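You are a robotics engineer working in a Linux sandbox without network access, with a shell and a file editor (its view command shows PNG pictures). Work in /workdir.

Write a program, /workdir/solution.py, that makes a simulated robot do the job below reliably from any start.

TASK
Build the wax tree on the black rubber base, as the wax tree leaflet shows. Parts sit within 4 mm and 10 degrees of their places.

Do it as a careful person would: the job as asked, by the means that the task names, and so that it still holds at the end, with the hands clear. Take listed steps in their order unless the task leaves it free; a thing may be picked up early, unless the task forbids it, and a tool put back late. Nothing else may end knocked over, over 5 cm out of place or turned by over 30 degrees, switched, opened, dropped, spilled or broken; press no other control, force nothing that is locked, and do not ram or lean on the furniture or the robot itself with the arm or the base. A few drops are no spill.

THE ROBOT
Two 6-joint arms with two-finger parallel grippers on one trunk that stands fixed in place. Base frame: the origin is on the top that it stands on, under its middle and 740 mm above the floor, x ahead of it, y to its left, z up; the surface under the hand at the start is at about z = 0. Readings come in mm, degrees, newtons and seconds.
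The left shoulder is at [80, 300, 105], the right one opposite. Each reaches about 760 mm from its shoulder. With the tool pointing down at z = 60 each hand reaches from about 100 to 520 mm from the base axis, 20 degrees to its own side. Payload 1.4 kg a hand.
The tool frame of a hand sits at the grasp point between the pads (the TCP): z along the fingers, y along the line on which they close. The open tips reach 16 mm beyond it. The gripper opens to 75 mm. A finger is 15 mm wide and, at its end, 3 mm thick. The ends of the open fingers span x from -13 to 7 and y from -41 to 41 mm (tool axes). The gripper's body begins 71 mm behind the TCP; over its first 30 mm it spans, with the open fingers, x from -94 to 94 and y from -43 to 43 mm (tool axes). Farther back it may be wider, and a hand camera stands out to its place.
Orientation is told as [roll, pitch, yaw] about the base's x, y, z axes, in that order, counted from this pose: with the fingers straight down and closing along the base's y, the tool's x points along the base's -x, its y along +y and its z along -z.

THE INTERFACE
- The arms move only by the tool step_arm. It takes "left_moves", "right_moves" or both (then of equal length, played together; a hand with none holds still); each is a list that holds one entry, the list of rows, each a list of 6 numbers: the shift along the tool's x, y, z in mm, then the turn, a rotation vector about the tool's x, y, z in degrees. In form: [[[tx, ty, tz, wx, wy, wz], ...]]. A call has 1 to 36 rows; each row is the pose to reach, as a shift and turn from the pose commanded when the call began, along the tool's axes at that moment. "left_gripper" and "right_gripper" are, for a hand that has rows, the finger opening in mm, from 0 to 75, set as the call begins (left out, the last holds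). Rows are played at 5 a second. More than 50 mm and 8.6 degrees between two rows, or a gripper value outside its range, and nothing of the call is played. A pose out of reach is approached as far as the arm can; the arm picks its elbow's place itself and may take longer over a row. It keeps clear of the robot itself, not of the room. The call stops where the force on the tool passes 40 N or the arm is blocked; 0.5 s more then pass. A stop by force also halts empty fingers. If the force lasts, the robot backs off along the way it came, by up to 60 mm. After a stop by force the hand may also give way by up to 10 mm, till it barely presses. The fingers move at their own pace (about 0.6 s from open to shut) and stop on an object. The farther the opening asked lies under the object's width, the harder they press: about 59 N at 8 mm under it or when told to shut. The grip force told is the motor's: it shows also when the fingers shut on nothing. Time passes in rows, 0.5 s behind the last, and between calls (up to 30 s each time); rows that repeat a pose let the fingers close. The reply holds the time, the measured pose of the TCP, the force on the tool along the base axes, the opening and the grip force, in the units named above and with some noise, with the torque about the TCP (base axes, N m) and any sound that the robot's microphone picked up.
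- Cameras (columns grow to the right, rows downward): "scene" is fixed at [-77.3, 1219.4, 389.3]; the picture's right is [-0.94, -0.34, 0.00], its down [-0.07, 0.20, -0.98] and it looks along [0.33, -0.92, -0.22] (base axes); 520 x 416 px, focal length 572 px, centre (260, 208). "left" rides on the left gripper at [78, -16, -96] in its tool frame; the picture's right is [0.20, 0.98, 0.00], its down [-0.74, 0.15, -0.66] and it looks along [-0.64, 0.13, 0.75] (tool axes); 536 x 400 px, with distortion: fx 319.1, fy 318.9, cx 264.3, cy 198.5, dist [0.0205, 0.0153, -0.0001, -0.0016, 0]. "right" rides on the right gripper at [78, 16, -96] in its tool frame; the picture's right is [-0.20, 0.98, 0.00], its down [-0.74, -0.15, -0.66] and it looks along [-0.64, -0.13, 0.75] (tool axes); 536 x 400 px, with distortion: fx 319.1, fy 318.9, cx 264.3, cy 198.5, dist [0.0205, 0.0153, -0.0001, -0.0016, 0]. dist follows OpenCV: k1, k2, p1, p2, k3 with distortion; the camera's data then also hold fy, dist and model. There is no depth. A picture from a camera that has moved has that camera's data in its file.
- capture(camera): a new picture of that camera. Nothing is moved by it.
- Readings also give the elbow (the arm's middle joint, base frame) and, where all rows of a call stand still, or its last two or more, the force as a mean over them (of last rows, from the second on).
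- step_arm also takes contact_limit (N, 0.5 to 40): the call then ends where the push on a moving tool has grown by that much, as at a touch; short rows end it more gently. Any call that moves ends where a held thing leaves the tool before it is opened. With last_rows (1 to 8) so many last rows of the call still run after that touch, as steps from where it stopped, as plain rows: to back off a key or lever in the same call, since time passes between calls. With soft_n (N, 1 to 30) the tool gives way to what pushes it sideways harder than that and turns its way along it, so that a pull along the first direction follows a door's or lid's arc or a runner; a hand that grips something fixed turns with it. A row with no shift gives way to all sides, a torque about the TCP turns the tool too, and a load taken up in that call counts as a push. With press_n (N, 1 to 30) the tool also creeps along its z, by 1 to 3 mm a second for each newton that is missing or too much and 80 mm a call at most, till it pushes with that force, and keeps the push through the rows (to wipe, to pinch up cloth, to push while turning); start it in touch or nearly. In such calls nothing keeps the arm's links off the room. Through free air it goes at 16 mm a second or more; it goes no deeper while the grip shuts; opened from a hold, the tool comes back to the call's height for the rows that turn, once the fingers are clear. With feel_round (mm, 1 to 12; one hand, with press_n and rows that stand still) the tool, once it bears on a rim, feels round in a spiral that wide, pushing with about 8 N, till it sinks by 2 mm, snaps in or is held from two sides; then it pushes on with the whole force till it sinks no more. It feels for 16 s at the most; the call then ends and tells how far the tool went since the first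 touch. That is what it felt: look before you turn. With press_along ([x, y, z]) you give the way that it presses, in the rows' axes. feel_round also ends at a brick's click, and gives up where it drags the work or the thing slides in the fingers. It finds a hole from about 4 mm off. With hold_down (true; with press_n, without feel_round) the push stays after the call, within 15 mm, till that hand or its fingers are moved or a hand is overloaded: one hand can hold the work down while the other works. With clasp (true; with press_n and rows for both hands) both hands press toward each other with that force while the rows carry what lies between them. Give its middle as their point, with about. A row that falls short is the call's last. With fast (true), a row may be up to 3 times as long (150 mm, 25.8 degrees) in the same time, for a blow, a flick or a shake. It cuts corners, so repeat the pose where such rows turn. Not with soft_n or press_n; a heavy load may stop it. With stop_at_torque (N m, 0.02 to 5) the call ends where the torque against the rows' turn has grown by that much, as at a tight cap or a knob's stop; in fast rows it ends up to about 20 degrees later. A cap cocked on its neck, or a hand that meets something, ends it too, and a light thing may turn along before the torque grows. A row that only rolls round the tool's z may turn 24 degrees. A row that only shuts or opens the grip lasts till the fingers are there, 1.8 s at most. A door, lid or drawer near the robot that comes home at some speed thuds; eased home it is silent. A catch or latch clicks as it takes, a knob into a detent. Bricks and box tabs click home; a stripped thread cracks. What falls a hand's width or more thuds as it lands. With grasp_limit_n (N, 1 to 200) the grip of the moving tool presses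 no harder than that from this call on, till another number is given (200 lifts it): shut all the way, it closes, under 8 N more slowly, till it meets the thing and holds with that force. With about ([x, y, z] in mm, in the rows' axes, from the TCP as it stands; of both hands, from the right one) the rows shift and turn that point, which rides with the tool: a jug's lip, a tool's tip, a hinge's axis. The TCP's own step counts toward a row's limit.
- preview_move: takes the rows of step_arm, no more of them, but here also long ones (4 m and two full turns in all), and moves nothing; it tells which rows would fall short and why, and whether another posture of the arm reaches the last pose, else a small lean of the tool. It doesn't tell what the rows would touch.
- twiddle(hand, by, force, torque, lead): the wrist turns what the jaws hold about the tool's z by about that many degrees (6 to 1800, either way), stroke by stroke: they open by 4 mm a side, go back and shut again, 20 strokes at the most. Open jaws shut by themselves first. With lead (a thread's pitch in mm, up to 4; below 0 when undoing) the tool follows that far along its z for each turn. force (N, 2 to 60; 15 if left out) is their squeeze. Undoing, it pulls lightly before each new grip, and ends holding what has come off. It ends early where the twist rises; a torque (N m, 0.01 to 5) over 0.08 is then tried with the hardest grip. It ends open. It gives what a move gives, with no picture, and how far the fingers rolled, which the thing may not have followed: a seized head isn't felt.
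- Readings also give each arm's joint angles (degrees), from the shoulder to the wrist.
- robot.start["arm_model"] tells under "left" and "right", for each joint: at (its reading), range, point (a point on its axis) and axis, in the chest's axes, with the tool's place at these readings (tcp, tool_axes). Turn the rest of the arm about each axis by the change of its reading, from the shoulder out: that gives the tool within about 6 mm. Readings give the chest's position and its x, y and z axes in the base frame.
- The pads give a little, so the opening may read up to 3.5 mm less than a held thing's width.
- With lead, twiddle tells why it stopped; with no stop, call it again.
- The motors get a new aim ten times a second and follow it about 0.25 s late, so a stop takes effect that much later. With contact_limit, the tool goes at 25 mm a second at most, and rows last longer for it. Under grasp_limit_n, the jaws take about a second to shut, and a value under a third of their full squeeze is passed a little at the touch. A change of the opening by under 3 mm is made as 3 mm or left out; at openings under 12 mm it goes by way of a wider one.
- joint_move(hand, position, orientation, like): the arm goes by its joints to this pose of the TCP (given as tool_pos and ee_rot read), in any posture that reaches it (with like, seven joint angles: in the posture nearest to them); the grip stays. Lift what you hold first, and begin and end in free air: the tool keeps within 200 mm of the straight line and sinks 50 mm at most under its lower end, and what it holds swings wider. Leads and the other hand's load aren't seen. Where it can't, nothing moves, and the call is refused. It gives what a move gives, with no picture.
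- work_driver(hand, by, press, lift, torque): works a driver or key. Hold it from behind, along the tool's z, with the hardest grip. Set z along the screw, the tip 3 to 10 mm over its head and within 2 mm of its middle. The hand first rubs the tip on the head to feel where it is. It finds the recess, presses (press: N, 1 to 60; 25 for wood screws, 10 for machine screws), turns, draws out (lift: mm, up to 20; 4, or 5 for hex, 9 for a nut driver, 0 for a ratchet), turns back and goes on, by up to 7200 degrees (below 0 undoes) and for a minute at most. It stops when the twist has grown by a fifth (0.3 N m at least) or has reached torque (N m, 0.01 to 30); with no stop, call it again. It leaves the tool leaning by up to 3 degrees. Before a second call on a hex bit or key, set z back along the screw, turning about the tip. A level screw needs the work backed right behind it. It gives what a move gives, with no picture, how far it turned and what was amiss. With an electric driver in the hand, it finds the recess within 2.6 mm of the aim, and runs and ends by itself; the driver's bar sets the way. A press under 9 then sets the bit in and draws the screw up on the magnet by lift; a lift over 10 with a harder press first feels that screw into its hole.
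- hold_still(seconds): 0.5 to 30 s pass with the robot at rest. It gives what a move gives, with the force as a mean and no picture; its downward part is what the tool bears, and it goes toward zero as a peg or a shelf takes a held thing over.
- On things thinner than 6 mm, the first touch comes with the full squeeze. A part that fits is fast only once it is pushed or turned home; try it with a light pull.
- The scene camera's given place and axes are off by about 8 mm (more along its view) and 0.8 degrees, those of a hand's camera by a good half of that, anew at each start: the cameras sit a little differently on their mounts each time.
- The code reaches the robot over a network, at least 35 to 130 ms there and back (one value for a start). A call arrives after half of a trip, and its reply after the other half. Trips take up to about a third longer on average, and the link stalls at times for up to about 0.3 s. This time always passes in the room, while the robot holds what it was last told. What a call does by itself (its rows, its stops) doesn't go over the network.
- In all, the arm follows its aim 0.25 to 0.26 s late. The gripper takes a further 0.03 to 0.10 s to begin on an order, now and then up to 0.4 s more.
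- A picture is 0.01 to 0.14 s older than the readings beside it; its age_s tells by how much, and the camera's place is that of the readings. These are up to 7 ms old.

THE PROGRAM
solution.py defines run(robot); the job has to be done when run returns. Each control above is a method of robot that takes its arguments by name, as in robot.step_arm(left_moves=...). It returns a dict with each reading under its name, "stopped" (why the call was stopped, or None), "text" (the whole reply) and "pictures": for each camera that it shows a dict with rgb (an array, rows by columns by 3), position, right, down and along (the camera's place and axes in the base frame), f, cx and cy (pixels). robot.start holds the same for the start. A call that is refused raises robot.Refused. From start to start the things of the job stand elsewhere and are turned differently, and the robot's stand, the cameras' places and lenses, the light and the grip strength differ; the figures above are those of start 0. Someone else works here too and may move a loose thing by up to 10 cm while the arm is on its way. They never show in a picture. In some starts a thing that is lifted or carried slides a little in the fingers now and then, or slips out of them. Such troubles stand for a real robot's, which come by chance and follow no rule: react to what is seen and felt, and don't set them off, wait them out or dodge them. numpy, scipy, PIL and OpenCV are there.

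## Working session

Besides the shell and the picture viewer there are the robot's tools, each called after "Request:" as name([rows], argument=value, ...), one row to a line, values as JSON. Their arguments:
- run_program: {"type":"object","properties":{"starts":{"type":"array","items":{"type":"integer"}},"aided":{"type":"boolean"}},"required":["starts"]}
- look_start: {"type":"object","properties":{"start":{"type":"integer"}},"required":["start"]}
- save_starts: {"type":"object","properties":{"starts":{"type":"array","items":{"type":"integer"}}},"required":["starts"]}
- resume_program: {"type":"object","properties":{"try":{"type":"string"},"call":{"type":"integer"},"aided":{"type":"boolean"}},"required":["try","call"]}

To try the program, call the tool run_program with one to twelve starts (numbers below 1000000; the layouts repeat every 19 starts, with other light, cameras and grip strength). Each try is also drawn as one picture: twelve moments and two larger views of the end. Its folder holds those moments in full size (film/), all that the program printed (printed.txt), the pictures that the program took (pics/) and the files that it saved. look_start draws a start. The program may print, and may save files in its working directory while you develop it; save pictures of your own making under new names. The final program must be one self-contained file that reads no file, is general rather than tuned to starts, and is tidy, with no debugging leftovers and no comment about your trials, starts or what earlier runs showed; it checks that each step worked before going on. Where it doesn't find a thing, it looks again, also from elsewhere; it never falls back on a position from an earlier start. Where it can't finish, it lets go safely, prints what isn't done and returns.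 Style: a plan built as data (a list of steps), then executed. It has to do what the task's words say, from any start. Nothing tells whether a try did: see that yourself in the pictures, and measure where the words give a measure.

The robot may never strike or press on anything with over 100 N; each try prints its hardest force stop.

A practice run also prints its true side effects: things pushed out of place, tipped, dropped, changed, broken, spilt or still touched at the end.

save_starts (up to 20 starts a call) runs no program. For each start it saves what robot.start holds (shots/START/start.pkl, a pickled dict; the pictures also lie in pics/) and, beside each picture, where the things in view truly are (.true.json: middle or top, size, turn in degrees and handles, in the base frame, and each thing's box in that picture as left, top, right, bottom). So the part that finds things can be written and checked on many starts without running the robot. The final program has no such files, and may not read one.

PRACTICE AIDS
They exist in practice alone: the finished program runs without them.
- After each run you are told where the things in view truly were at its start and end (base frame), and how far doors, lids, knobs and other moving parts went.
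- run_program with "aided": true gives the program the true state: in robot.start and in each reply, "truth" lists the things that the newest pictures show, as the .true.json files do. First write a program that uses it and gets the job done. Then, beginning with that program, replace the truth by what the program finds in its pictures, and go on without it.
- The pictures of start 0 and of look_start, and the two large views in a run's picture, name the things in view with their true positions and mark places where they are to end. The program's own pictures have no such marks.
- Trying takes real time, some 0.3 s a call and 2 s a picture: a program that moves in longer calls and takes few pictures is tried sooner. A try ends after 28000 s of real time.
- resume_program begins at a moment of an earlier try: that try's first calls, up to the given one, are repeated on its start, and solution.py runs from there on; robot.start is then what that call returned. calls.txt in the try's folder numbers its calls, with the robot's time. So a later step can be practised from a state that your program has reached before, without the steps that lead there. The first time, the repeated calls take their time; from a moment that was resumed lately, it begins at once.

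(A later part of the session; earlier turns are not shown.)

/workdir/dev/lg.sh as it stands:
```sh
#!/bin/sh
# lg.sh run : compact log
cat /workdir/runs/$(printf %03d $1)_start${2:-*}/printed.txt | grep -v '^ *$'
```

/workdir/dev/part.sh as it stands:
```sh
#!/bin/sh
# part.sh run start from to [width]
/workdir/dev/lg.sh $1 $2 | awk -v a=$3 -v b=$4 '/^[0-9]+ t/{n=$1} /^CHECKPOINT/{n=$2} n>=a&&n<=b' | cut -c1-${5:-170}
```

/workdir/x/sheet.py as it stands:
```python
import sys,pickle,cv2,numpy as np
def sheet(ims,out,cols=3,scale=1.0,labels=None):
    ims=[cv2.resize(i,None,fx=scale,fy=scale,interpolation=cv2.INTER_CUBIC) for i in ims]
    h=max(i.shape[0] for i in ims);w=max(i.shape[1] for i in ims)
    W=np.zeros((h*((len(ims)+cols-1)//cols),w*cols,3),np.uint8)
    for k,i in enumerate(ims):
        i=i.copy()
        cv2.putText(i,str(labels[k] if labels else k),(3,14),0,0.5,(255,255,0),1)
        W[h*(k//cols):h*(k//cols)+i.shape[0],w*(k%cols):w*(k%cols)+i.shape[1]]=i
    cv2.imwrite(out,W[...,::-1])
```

```bash
cd /workdir/dev; sh part.sh 24 21 436 452 200 | grep -v '^TREE' | head -60; echo ------; sh part.sh 24 23 836 864 230
```

```text
436 t585.3 look l wh*0.96/211/0 wh0.94/63/1 ba1.00/44/0 ri0.96/69/2 ri0.96/84/2 ri1.00/36/2 ri0.97/33/1 le1.00/50/2 wh0.95/94/0 dr0.96/27/0 dr0.92/26/0 dr0.86/28/2 dr0.94/16/1
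      in seat [ 0.39  0.13  7.72 -0.24  0.14  0.36] sd [0.24 0.14 0.2 ] on [371.91 359.94  38.29   0.04  -0.01  12.2 ]
437 t585.3 look r wh*0.89/71/3 wh0.90/21/2 ri1.00/27/3 ri0.94/32/0 ri0.91/22/2 ri1.00/14/3
      in seat [ 0.19  0.12  7.87 -0.41  0.24  0.31] sd [0.13 0.13 0.11] on [371.96 359.98  38.24   0.12   0.02  12.24]
      nudge [0.   1.13 0.   0.   0.   0.  ] got [ 0.03  1.12  0.02 -0.   -0.   -0.02]
      SINK 5.9 [ 0.03  1.12  0.02 -0.   -0.   -0.02] F [-0.7  0.5 -0.1]
439 t587.5 look l wh*0.97/206/0 wh0.95/66/1 ba1.00/50/0 ri0.88/67/2 ri0.94/87/1 ri0.94/33/1 ri0.95/38/2 le1.00/47/1 wh0.98/93/0 dr0.93/27/0 dr0.89/27/0 dr0.89/28/1 dr0.91/22/1
      in seat [-0.1   0.13  2.03 -0.19  1.27  0.4 ] sd [0.24 0.13 0.21] on [371.95 359.97  38.22   0.04   0.03  12.18]
440 t587.5 look r wh*0.95/65/2 ri1.00/26/3 ri0.91/32/0 ri0.91/23/2
      in seat [-0.1   0.16  1.98 -0.21  1.22  0.31] sd [0.14 0.12 0.12] on [371.96 359.99  38.18   0.09   0.03  12.19]
      grip (np.float64(21.400000000000002),) 21.1 0.1
      grip (np.float64(30.1),) 30.0 0.2
443 t590.2 look l wh0.98/223/0 wh0.94/67/1 ba1.00/45/0 ri0.94/62/1 ri0.91/83/1 ri0.97/33/2 ri0.95/37/2 le1.00/47/1 wh0.96/93/0 dr0.93/27/0 dr0.89/27/0 dr0.89/28/1 dr0.80/25/2
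      in seat [-0.17  0.08 -0.21  0.04  0.31  0.44] sd [0.25 0.13 0.23] on [371.92 359.91  38.11  -0.03  -0.    12.09]
444 t590.2 look r wh0.86/66/3 ri1.00/25/3 ri0.91/32/1 ri0.91/22/1
      in seat [-0.2   0.1  -0.14 -0.    0.08  0.39] sd [0.13 0.12 0.12] on [372.04 359.97  38.     0.02   0.01  12.11]
      glide left [  9.  -1.  94.  63.   8. -10.] err [ 0.05 -0.36  0.38 -0.11 -0.01 -0.02] [368. 358. 178.] F [-0.9  0.2 -0.5]
446 t593.0 look l wh0.98/161/0 ri1.00/28/0 ri0.93/30/1 le1.00/58/2 wh0.97/89/0 dr1.00/22/1 dr0.95/22/1 dr0.82/22/3 dr0.86/22/2
      in seat [-0.2   0.11 -0.16 -0.01  0.14  0.31] sd [0.14 0.12 0.16] on [372.11 359.97  38.01  -0.02   0.06  12.23]
447 t593.0 look r wh0.93/87/1 ri1.00/25/3 ri0.91/32/1 ri0.90/21/1
      in seat [-0.16  0.13 -0.14 -0.04  0.16  0.27] sd [0.12 0.12 0.12] on [372.13 360.02  37.99   0.08  -0.05  12.2 ]
CHECKPOINT 447
CHECKPOINT 447
choose cost 13  0.3 s
PICK 447 left crescent(455.2,197.5,4.9 y96 l0.2 e8 m0) width 6 tilt 15
Trying again: the right arm has no free way.
448 t593.0 look l wh0.98/161/0 ri1.00/30/1 ri0.97/31/1 le1.00/58/1 wh0.96/90/0 dr1.00/22/1 dr0.95/22/0 dr0.86/22/3 dr0.82/22/1
449 t593.0 look r wh0.93/85/1 ri1.00/28/3 ri0.88/33/1 ri0.90/20/1
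CHECKPOINT 449
choose cost 14  0.7 s
PICK 449 left crescent(455.2,197.5,4.9 y96 l0.2 e8 m0) width 23 tilt 25
Trying again: the right arm has no free way.
450 t593.0 look l wh0.98/161/0 ri1.00/29/1 ri0.94/31/1 le1.00/58/1 wh0.97/90/0 dr1.00/22/1 dr0.95/22/0 dr0.91/22/3 dr0.82/22/1
451 t593.0 look r wh0.92/84/1 ri1.00/28/2 ri0.91/33/1 ri0.90/21/1
CHECKPOINT 451
choose cost 16  0.5 s
PICK 451 left crescent(455.2,197.5,4.9 y96 l0.2 e8 m0) width 6 tilt 10
Trying again: the right arm has no free way.
452 t593.0 look l wh0.98/161/0 ri1.00/29/1 ri0.97/31/1 le1.00/58/2 wh0.96/90/0 dr1.00/22/1 dr0.91/22/0 dr0.86/22/4 dr0.82/22/1
------
836 t1209.0 look l wh0.97/133/0 wh0.98/106/1 dr*0.89/61/4 wh0.97/62/2 cr0.98/66/1 dr0.96/24/0 cr0.98/47/1 cr0.96/52/2 ri0.98/63/1 ri1.00/31/1 cr0.95/19/1 ri0.84/38/2 cr1.00/14/1 ri1.00/17/1 ri0.79/19/4
      in seat [ 0.42  2.78 10.47 -0.65  1.93 -5.98] sd [0.18 0.41 0.3 ] on [373.89 236.29 129.29   0.43   0.14 165.81]
837 t1209.0 look r wh0.98/62/1 wh0.97/40/1 wh0.88/26/1 cr0.97/31/1 ri0.98/44/1 cr0.96/23/1 ri0.94/31/1 dr0.86/22/1 ri1.00/19/1 cr1.00/17/0 ri1.00/15/1 cr1.00/15/1
      in seat [ 0.42  2.78 10.47 -0.64  1.92 -5.98] sd [0.17 0.4  0.3 ] on [373.88 236.28 129.28   0.42   0.15 165.81]
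      error [ 7.82 -0.22  0.87  1.24  0.43  3.53]
      nudge [ 0.   -0.16  0.   -0.    1.04 -4.  ] got [ 0.06 -0.23  0.01  0.02  1.09 -4.09]
839 t1211.5 look l wh0.96/142/0 wh0.95/101/1 dr*0.89/63/6 wh0.98/51/0 cr0.99/69/1 dr0.97/31/0 cr0.98/48/1 cr0.84/51/3 ri0.98/64/1 ri1.00/36/1 cr0.87/23/1 ri0.89/36/2 ri0.94/16/1 ri0.71/14/3
      in seat [ 0.53  1.36 11.79 -0.9   2.89 -2.16] sd [0.16 0.36 0.27] on [373.9  236.31 129.28   0.43   0.15 165.81]
840 t1211.5 look r wh0.95/65/1 wh0.97/40/1 wh0.92/26/1 cr1.00/30/1 ri0.96/45/1 cr0.96/23/1 ri0.94/31/1 dr0.86/22/0 ri1.00/19/1 cr0.94/17/0 ri0.93/15/2 cr1.00/15/1
      in seat [ 0.54  1.36 11.79 -0.9   2.88 -2.17] sd [0.16 0.36 0.27] on [373.89 236.3  129.27   0.42   0.16 165.82]
      error [ 2.55 -1.01 -0.04  1.92  0.34  1.29]
      nudge [ 0.    0.    0.   -0.13  0.   -0.09] got [ 0.01 -0.    0.    0.    0.    0.  ]
842 t1213.3 look l wh0.96/141/0 wh0.95/102/1 dr*0.89/62/6 wh0.98/51/1 cr0.99/69/1 dr0.94/31/0 cr1.00/48/1 cr0.87/53/3 ri0.97/64/2 ri1.00/36/1 cr0.87/23/0 ri0.89/36/2 ri0.93/15/0 ri0.88/16/3
      in seat [ 0.52  1.44 11.7  -0.36  3.   -2.41] sd [0.15 0.34 0.25] on [373.91 236.32 129.27   0.43   0.16 165.82]
843 t1213.3 look r wh0.95/65/1 wh0.97/40/1 wh0.91/25/1 cr1.00/30/1 ri0.96/45/1 cr0.96/23/1 ri0.91/32/1 dr0.86/22/1 ri1.00/19/1 cr0.94/18/0 ri1.00/15/1 cr1.00/15/1
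      in seat [ 0.52  1.43 11.7  -0.36  2.99 -2.42] sd [0.14 0.34 0.25] on [373.9  236.32 129.27   0.43   0.17 165.82]
      error [ 2.68 -0.87 -0.02  2.05 -0.04  1.44]
      nudge [ 0.   -0.    0.   -0.14  0.   -0.04] got [-0.01  0.   -0.02 -0.18 -0.   -0.09]
845 t1215.1 look l wh0.97/145/0 wh0.99/97/1 dr*0.87/62/5 wh1.00/49/1 cr0.99/69/1 dr0.97/33/0 cr0.94/50/1 cr0.96/47/2 ri0.96/56/2 ri0.97/37/0 cr0.90/20/1 ri0.84/37/2 ri1.00/16/0 ri0.82/17/3
      in seat [ 0.2   0.73 11.83 -0.19  3.15 -2.65] sd [0.14 0.32 0.24] on [373.91 236.32 129.27   0.44   0.17 165.82]
846 t1215.1 look r wh0.95/63/1 wh0.97/40/1 wh0.91/25/1 cr1.00/30/1 ri0.98/44/1 cr0.96/23/1 ri0.90/31/1 dr0.86/22/0 ri1.00/19/1 cr0.94/17/0 ri0.93/15/2 cr1.00/15/1
      in seat [ 0.2   0.73 11.83 -0.19  3.14 -2.66] sd [0.14 0.32 0.24] on [373.9  236.32 129.26   0.44   0.17 165.83]
      error [-0.54  0.11 -0.17  2.16 -0.17  1.58]
      nudge [0.   1.49 0.   0.   0.   0.  ] got [-0.03  1.3   0.01 -0.   -0.   -0.01]
      SINK 7.0 [-0.03  1.3   0.01 -0.   -0.   -0.01] F [ 0.1  1.1 -0.1]
848 t1217.8 look l wh0.94/139/2 wh0.99/95/3 dr*0.93/56/3 wh0.95/56/2 cr0.99/72/1 dr0.96/27/5 cr0.94/47/1 cr0.94/53/2 ri0.99/69/1 ri0.94/36/0 cr0.95/22/1 ri0.93/41/1 ri0.94/17/1
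      in seat [ 0.03 -0.4   6.12  1.82  2.86 -3.08] sd [0.26 0.49 0.29] on [373.87 236.4  129.42  -0.97  -0.31 165.94]
849 t1217.8 look r wh0.92/60/2 wh0.97/40/0 wh0.88/26/1 cr0.97/31/1 ri0.98/43/1 cr0.95/22/2 ri0.88/32/3 dr0.77/22/5 ri1.00/19/1 cr1.00/17/0 ri1.00/14/1 cr0.87/15/2
      in seat [ 0.01 -0.48  6.26  2.12  2.73 -3.05] sd [0.24 0.48 0.28] on [373.8  236.4  129.47  -1.46  -0.19 165.92]
      grip (np.float64(19.3),) 19.1 0.1
      grip (np.float64(28.0),) 28.1 0.0
852 t1220.8 look l wh0.89/136/1 wh0.96/99/1 wh0.88/60/1 drMISS cr0.97/69/1 cr0.92/50/1 cr0.90/52/6 ri0.97/72/1 ri1.00/34/0 cr0.95/19/1 ri0.93/42/0 ri0.94/16/1
      in seat [ 0.04 -0.45 -0.1   2.02  2.72 -3.12] sd [0.51 0.63 2.03] on [373.82 236.43 129.5    0.11  -0.04 165.73]
853 t1220.8 look r wh0.98/55/2 wh0.97/40/1 wh0.87/26/1 cr1.00/30/1 ri0.98/44/0 cr0.96/23/1 ri0.90/30/3 dr0.91/22/4 ri1.00/18/0 cr1.00/17/1 ri1.00/14/1 cr1.00/14/1
      in seat [-0.04 -0.49 -0.16  2.02  2.67 -3.16] sd [0.44 0.59 2.02] on [373.9  236.33 129.39   0.32  -0.13 165.71]
      glide left [-17.  -5.  87.  76.  12. -26.] err [-0.01 -0.13 -0.13  0.18  0.02  0.04] [336. 233. 224.] F [-0.9 -0.5  0.9]
855 t1224.1 look l wh0.94/140/0 wh0.96/51/0 0.81/36/26 dr0.81/36/4 cr1.00/42/1 cr0.97/37/1 cr0.92/36/3 ri1.00/22/0 ri1.00/20/2 drMISS
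      in seat [-0.05 -0.47 -0.14  2.02  2.68 -3.16] sd [0.44 0.6  2.03] on [373.98 236.14 129.45   0.37   0.16 165.73]
856 t1224.1 look r wh0.98/64/2 wh0.95/40/1 wh0.91/25/1 cr0.97/31/1 ri0.98/45/1 cr0.96/23/2 ri0.90/31/2 dr0.95/21/2 cr1.00/16/1 ri1.00/18/0 ri0.93/14/1 cr1.00/15/2
      in seat [-0.05 -0.46 -0.14  2.02  2.67 -3.15] sd [0.44 0.6  2.03] on [373.9  236.28 129.36   0.41   0.2  165.81]
Trying again: the drop is not where it should be.
857 t1224.1 look l wh0.94/140/1 wh0.96/51/0 dr0.97/39/2 cr1.00/41/0 cr1.00/36/1 cr0.89/37/2 ri1.00/21/0 ri0.95/20/1 le1.00/68/1 drMISS
858 t1224.1 look r wh0.97/65/2 wh0.95/40/1 wh0.91/25/1 cr0.97/32/1 ri0.95/44/1 cr0.96/23/2 ri0.93/30/2 dr0.95/21/1 cr1.00/16/1 ri1.00/18/0 ri1.00/14/1 cr0.93/15/1
      glide left [-21. -13.  93.  78. -12.  27.] err [-0.18  0.1   0.01  0.23  0.17 -0.28] [282. 200. 227.] F [-0.3  0.7 -0.2]
860 t1230.9 look l wh0.89/132/3 wh0.92/62/0 wh0.97/31/1 cr0.98/50/1 cr0.88/41/2 dr1.00/15/1 cr0.94/32/2 ri0.81/26/2 ri0.81/26/3 le1.00/51/1 drMISS LOST ['drop(343.5,234.2,132.8 y91 l3.5 e12 m3)']
      glide left [-12. -16. 105.  82.  -4.  23.] err [-0.05  0.05 -0.06  0.13 -0.07 -0.24] [243. 268. 178.] F [-0.6  0.1 -0.3]
862 t1234.3 look l wh0.85/126/0 wh0.96/60/1 wh0.90/54/1 ba1.00/81/1 cr1.00/46/2 cr0.97/35/2 ri0.98/59/2 ri0.97/37/2 dr1.00/23/2 cr0.97/37/1 cr0.67/14/1 ri0.93/30/2
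      glide left [-24. -16. 105.  82.   4. -23.] err [ 0.14  0.06 -0.1   0.1  -0.09  0.34] [229. 219. 178.] F [ 0.9 -0.6  0.9]
864 t1237.9 look l wh0.85/112/1 wh0.92/69/1 wh0.95/74/1 ba1.00/76/1 cr1.00/51/1 cr0.93/30/0 ri1.00/61/1 cr1.00/39/3 dr0.96/23/0 ri0.93/30/1 ri0.97/39/2 cr0.94/17/0 dr1.00/21/1 cr0.90/21/2 dr1.00/19/2 ri0.81/17/3 le1.00/31/0 dr0.90
      glide left [-19.  -4.  95.  80.   4. -24.] err [ 0.09 -0.16  0.43 -0.31 -0.13  0.15] [293. 218. 177.] F [-0.4  0.7 -0.8]
```

```bash
cd /workdir/dev; cat sh.py; OMP_NUM_THREADS=1 python3 sh.py 24:23 3 0.6 848 852 855 856 860 864;  OMP_NUM_THREADS=1 python3 tt.py 24 23 848 866 | grep TRUE | cut -c1-200
```

```text
import sys,glob,cv2
sys.path.insert(0,'/workdir/x')
from sheet import sheet
# usage: sh.py run:start cols scale n1 n2 ... (or a-b)
r,s=(sys.argv[1].split(':')+['*'])[:2]
run=glob.glob(f'/workdir/runs/{int(r):03d}_start{s}')[0]
allf={int(f.split('/o_')[1][:4]):f for f in glob.glob(run+'/o_*')}
ns=[]
for a in sys.argv[4:]:
    lo,hi=(a.split('-')*2)[:2];ns+=[n for n in sorted(allf) if int(lo)<=n<=int(hi)]
sheet([cv2.imread(allf[n])[...,::-1] for n in ns],'/workdir/v/a.png',int(sys.argv[2]),float(sys.argv[3]),[str(n) for n in ns])
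848 l TRUE W(-2,3,66)-15/0 W(-1,-2,112)-15/0 W(1,-1,158)-15/2 dr -2/8 cr 1/0 0/0 0/0 0/0 -2/6 ri -2/0 0/0 2/0 -1/0 -5/8
849 r TRUE W(-2,3,66)-15/0 W(-1,-2,112)-15/0 W(1,-1,158)-15/2 dr -2/8 cr 1/0 0/0 0/0 0/0 -2/6 ri -2/0 0/0 2/0 -1/0 -5/8
852 l TRUE W(-2,3,66)-15/0 W(-1,-2,112)-15/0 W(2,-1,158)-16/0 dr -2/6 cr 1/0 0/0 0/0 0/0 -2/8 ri -2/0 0/0 2/0 -1/0 -5/8
853 r TRUE W(-2,3,66)-15/0 W(-1,-2,112)-15/0 W(2,-1,158)-16/0 dr -2/6 cr 1/0 0/0 0/0 0/0 -2/8 ri -2/0 0/0 2/0 -1/0 -5/8
855 l TRUE W(-2,3,66)-15/0 W(-1,-2,112)-15/0 W(2,-1,158)-16/0 dr -2/6 cr 1/0 0/0 0/0 0/0 -2/8 ri -2/0 0/0 2/0 -1/0 -5/8
856 r TRUE W(-2,3,66)-15/0 W(-1,-2,112)-15/0 W(2,-1,158)-16/0 dr -2/6 cr 1/0 0/0 0/0 0/0 -2/8 ri -2/0 0/0 2/0 -1/0 -5/8
857 l TRUE W(-2,3,66)-15/0 W(-1,-2,112)-15/0 W(2,-1,158)-16/0 dr -2/6 cr 1/0 0/0 0/0 0/0 -2/8 ri -2/0 0/0 2/0 -1/0 -5/8
858 r TRUE W(-2,3,66)-15/0 W(-1,-2,112)-15/0 W(2,-1,158)-16/0 dr -2/6 cr 1/0 0/0 0/0 0/0 -2/8 ri -2/0 0/0 2/0 -1/0 -5/8
860 l TRUE W(-2,3,66)-15/0 W(-1,-2,112)-15/0 W(2,-1,158)-16/0 dr -2/6 cr 1/0 0/0 0/0 0/0 -2/8 ri -2/0 0/0 2/0 -1/0 -5/8
862 l TRUE W(-2,3,66)-15/0 W(-1,-2,112)-15/0 W(2,-1,158)-16/0 dr -2/6 cr 1/0 0/0 0/0 0/0 -2/8 ri -2/0 0/0 2/0 -1/0 -5/8
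864 l TRUE W(-2,3,66)-15/0 W(-1,-2,112)-15/0 W(2,-1,158)-16/0 dr -2/6 cr 1/0 0/0 0/0 0/0 -2/8 ri -2/0 0/0 2/0 -1/0 -5/8
866 l TRUE W(-2,3,66)-15/0 W(-1,-2,112)-15/0 W(2,-1,158)-16/0 dr -2/6 cr 1/0 0/0 0/0 0/0 -2/8 ri -2/0 0/0 2/0 -1/0 -5/8
```

View /workdir/v/a.png

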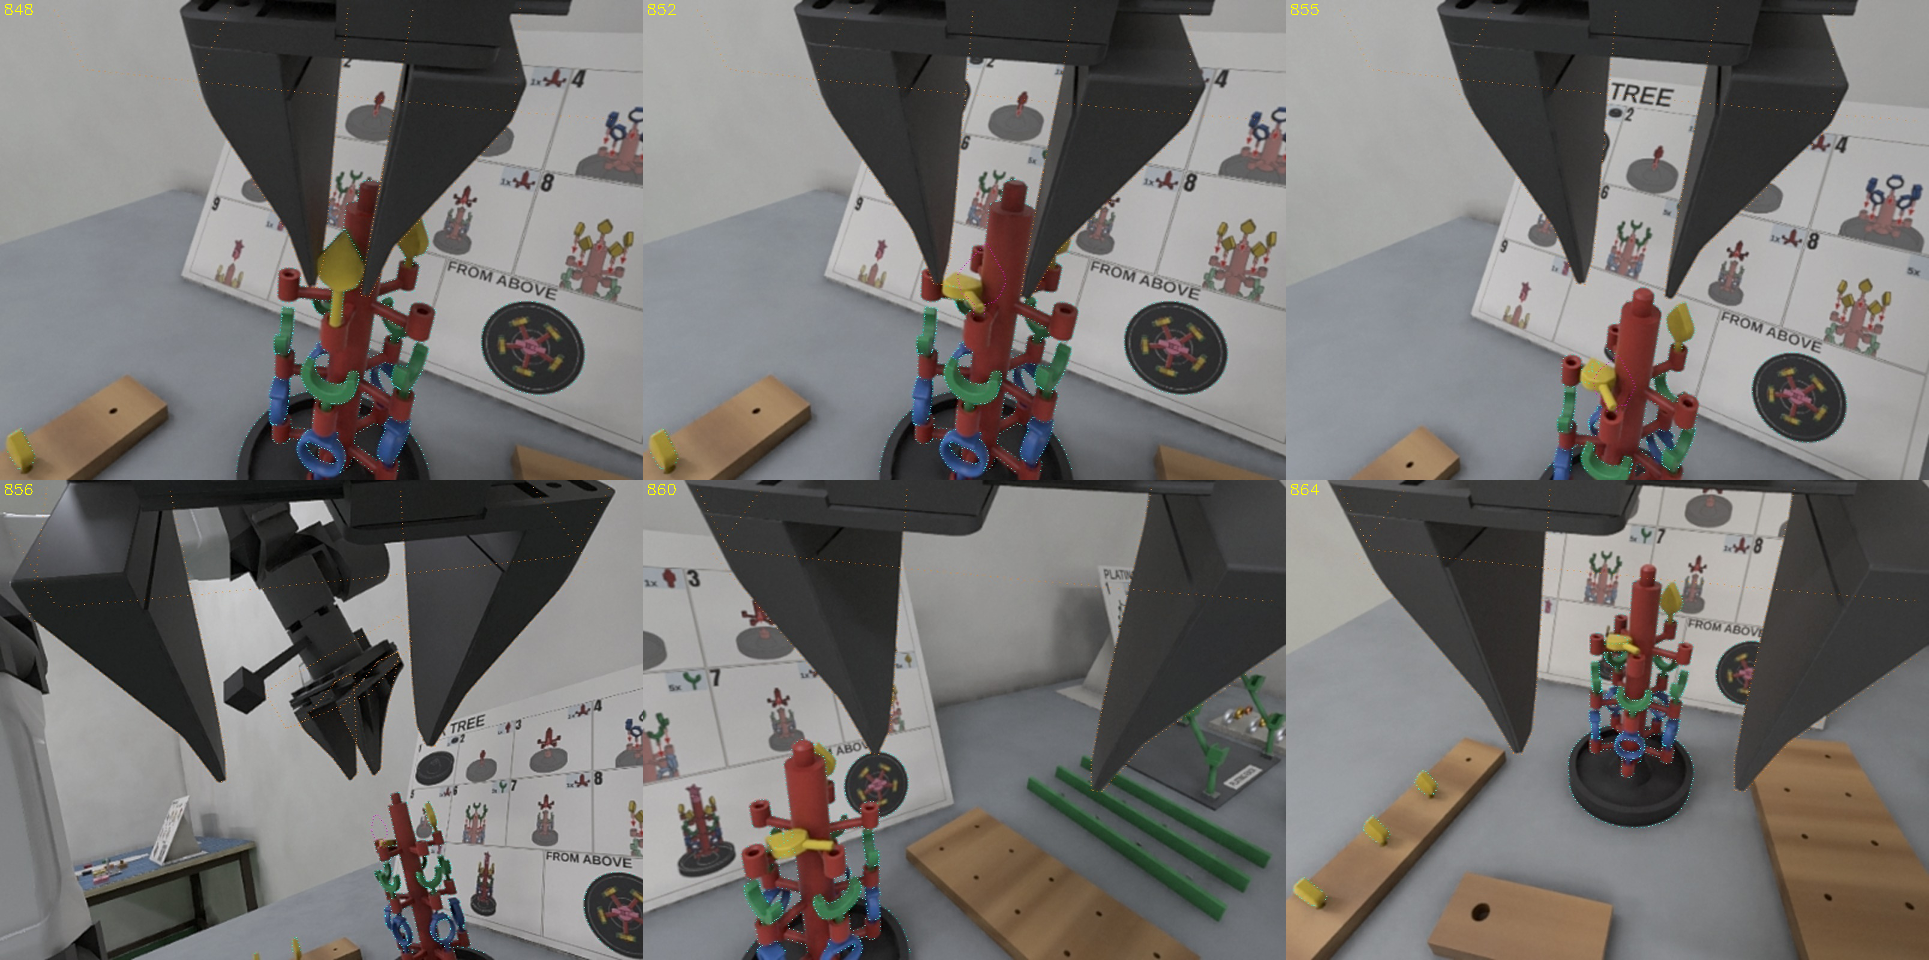

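```bash
cd /workdir/dev; sh part.sh 24 25 765 781 150 | cut -c1-150; OMP_NUM_THREADS=1 python3 tt.py 24 25 765 781 | grep TRUE | cut -c1-150;  OMP_NUM_THREADS=1 python3 sh.py 24:25 3 0.6 769 770 772 773 777 778
```

```text
765 t1085.1 look r wh0.97/58/2 wh0.82/50/2 wh0.99/83/1 ri0.96/46/2 cr0.93/27/1 ri1.00/36/3 cr1.00/19/0 ri0.93/27/3 cr1.00/19/1 dr*0.79/14/114 cr1.00/1
      in seat [ 0.37  1.12 10.54  3.25 -1.17  7.4 ] sd [0.09 0.34 0.13] on [340.69 232.04 129.34   0.01   0.08 -10.65]
      error [-2.17  0.7  -0.02 -1.97 -1.92 -4.42]
      nudge [0.   0.   0.   0.12 0.   0.  ] got [ 0.06 -0.   -0.01  0.22 -0.03  0.02]
767 t1086.9 look l wh0.92/157/1 wh0.98/115/1 wh0.94/37/1 dr*0.99/70/1 cr1.00/76/3 cr1.00/51/2 cr1.00/80/4 ri1.00/18/3 ri0.98/42/4 cr0.92/36/1 cr1.00/3
      in seat [ 0.06  1.88 10.19  3.48 -1.13  7.63] sd [0.08 0.32 0.13] on [340.7  232.04 129.34   0.     0.08 -10.65]
768 t1086.9 look r wh0.98/57/2 wh0.82/49/2 wh0.99/84/1 ri0.98/45/2 cr0.96/27/1 ri0.97/35/3 cr1.00/19/0 ri0.89/27/3 cr1.00/19/1 cr1.00/14/1
      in seat [ 0.06  1.88 10.19  3.48 -1.12  7.62] sd [0.08 0.32 0.13] on [340.7  232.04 129.34   0.01   0.08 -10.65]
      error [ 1.1   0.2   0.16 -2.03 -2.02 -4.55]
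      nudge [0.   0.   0.   0.   0.   0.29] got [ 0.01 -0.01  0.01 -0.    0.01  0.31]
770 t1088.7 look l wh0.97/157/1 wh1.00/115/1 wh0.95/37/1 dr*0.96/69/1 cr1.00/76/3 cr1.00/50/2 cr1.00/78/4 ri1.00/18/2 ri0.93/43/4 cr0.95/37/2 cr1.00/3
      in seat [ 0.36  1.8  10.17  3.46 -1.31  7.24] sd [0.08 0.3  0.12] on [340.7  232.04 129.34  -0.     0.07 -10.65]
771 t1088.7 look r wh0.98/57/2 wh0.78/50/2 wh1.00/84/1 ri0.98/43/2 cr0.93/28/1 ri0.97/36/4 cr1.00/19/0 ri0.89/27/3 cr1.00/19/1 cr1.00/14/1
      in seat [ 0.36  1.8  10.17  3.46 -1.3   7.24] sd [0.08 0.3  0.12] on [340.7  232.04 129.33   0.     0.07 -10.65]
      error [ 0.53 -0.93  0.19 -2.15 -1.96 -4.32]
      nudge [0.  1.3 0.  0.  0.  0. ] got [-0.04  1.5   0.1  -0.08 -0.01  0.01]
      SINK 5.4 [-0.04  1.5   0.1  -0.08 -0.01  0.01] F [-0.1  0.1  0.5]
773 t1090.8 look l 0.90/137/25 wh0.90/137/4 wh0.97/114/9 wh0.98/54/1 dr*0.92/59/1 cr1.00/73/1 cr0.95/56/1 cr0.99/77/5 ri1.00/32/2 ri1.00/30/3 ri0.96/4
      in seat [ 0.42  1.07  5.45  9.38 -1.19  7.75] sd [0.29 0.57 0.28] on [341.47 231.79 130.21  -1.97  -3.99 -11.  ]
774 t1090.8 look r wh0.97/60/4 wh0.84/50/3 wh0.97/77/21 ri1.00/40/4 cr0.93/29/1 ri0.97/35/2 cr0.95/19/3 ri0.91/33/7 cr1.00/24/1
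      in seat [ 0.51  0.92  6.19 10.9  -1.1   7.58] sd [0.24 0.54 0.21] on [341.16 231.4  130.34  -2.42  -5.47 -10.93]
   !! 775 step_arm {'heard': 'thud'}
   !! 775 ["left joints allow a turn about the tool's z of: [90.0, -160.0]", 'heard: thud']
      grip (np.float64(20.0),) 21.6 0.0
      grip (np.float64(28.7),) 28.6 0.2
777 t1094.2 look l 0.93/175/34 wh0.93/175/6 wh0.98/114/9 wh0.98/51/1 drMISS cr1.00/77/4 cr0.90/52/15 cr0.96/80/4 ri1.00/33/3 ri1.00/30/4 ri0.98/47/4 c
      in seat [ 0.61  0.87  0.02 10.81 -1.05  7.63] sd [0.81 0.77 2.07] on [341.19 230.91 129.18  -0.14   0.03 -10.37]
778 t1094.2 look r ba0.83/23/4 wh0.95/56/3 wh0.84/50/3 wh0.99/79/2 ri0.98/41/3 cr0.83/30/10 ri1.00/34/7 cr0.95/19/3 ri0.86/29/7 cr1.00/22/6 drMISS
      in seat [ 0.83  0.93  0.05 10.77 -1.03  7.7 ] sd [0.71 0.72 2.06] on [341.11 231.51 129.33  -0.14  -0.02 -10.18]
      glide left [ -4. -20. 103.  63. -16.  27.] err [-0.01  0.22 -0.4   0.22 -0.   -0.  ] [307. 250. 219.] F [-0.2 -0.3  1. ]
780 t1097.4 look l wh0.97/169/0 wh0.98/49/1 cr0.96/26/14 cr0.96/71/18 cr0.82/22/24 cr0.93/14/2 ri0.95/20/4 le1.00/34/0 drMISS LOST ['drop(313.6,247.4,
781 t1097.4 look r ba0.79/24/3 wh0.94/54/4 wh0.82/50/4 wh0.99/80/1 ri1.00/44/3 cr0.83/30/7 ri1.00/33/6 cr1.00/18/4 ri0.96/28/6 cr0.96/23/7
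Trying again: the drop is not where it should be.
765 r TRUE W(0,3,66)26/0 W(0,3,112)26/0 W(0,3,158)27/0 cr 1/8 0/0 -3/1 -3/1 -2/1 ri 1/0 3/1 -1/1 1/7 -4/8
767 l TRUE W(0,3,66)26/0 W(0,3,112)26/0 W(0,3,158)27/0 cr 1/8 0/0 -3/1 -3/1 -2/1 ri 1/0 3/1 -1/1 1/7 -4/8
768 r TRUE W(0,3,66)26/0 W(0,3,112)26/0 W(0,3,158)27/0 cr 1/8 0/0 -3/1 -3/1 -2/1 ri 1/0 3/1 -1/1 1/7 -4/8
770 l TRUE W(0,3,66)26/0 W(0,3,112)26/0 W(0,3,158)27/0 cr 1/8 0/0 -3/1 -3/1 -2/1 ri 1/0 3/1 -1/1 1/7 -4/8
771 r TRUE W(0,3,66)26/0 W(0,3,112)26/0 W(0,3,158)27/0 cr 1/8 0/0 -3/1 -3/1 -2/1 ri 1/0 3/1 -1/1 1/7 -4/8
773 l TRUE W(0,3,66)26/0 W(0,3,112)26/0 W(-3,4,159)27/7 cr 1/7 0/0 -3/0 -3/0 -1/1 ri 1/0 3/0 -1/0 1/7 -4/8
774 r TRUE W(0,3,66)26/0 W(0,3,112)26/0 W(-3,4,159)27/7 cr 1/7 0/0 -3/0 -3/0 -1/0 ri 1/0 3/0 -1/0 1/7 -4/8
777 l TRUE W(0,3,66)26/0 W(0,3,112)26/0 W(0,3,158)27/0 cr 1/7 0/2 -3/2 -3/2 -2/0 ri 1/1 3/0 -1/0 1/8 -4/8
778 r TRUE W(0,3,66)26/0 W(0,3,112)26/0 W(0,3,158)27/0 cr 1/7 0/2 -3/2 -3/2 -2/0 ri 1/1 3/0 -1/0 1/8 -4/8
780 l TRUE W(0,3,66)26/0 W(0,3,112)26/0 W(0,3,158)27/0 cr 1/7 0/2 -3/2 -3/2 -2/0 ri 1/1 3/0 -1/0 1/8 -4/8
781 r TRUE W(0,3,66)26/0 W(0,3,112)26/0 W(0,3,158)27/0 cr 1/7 0/2 -3/2 -3/2 -2/0 ri 1/1 3/0 -1/0 1/8 -4/8
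```

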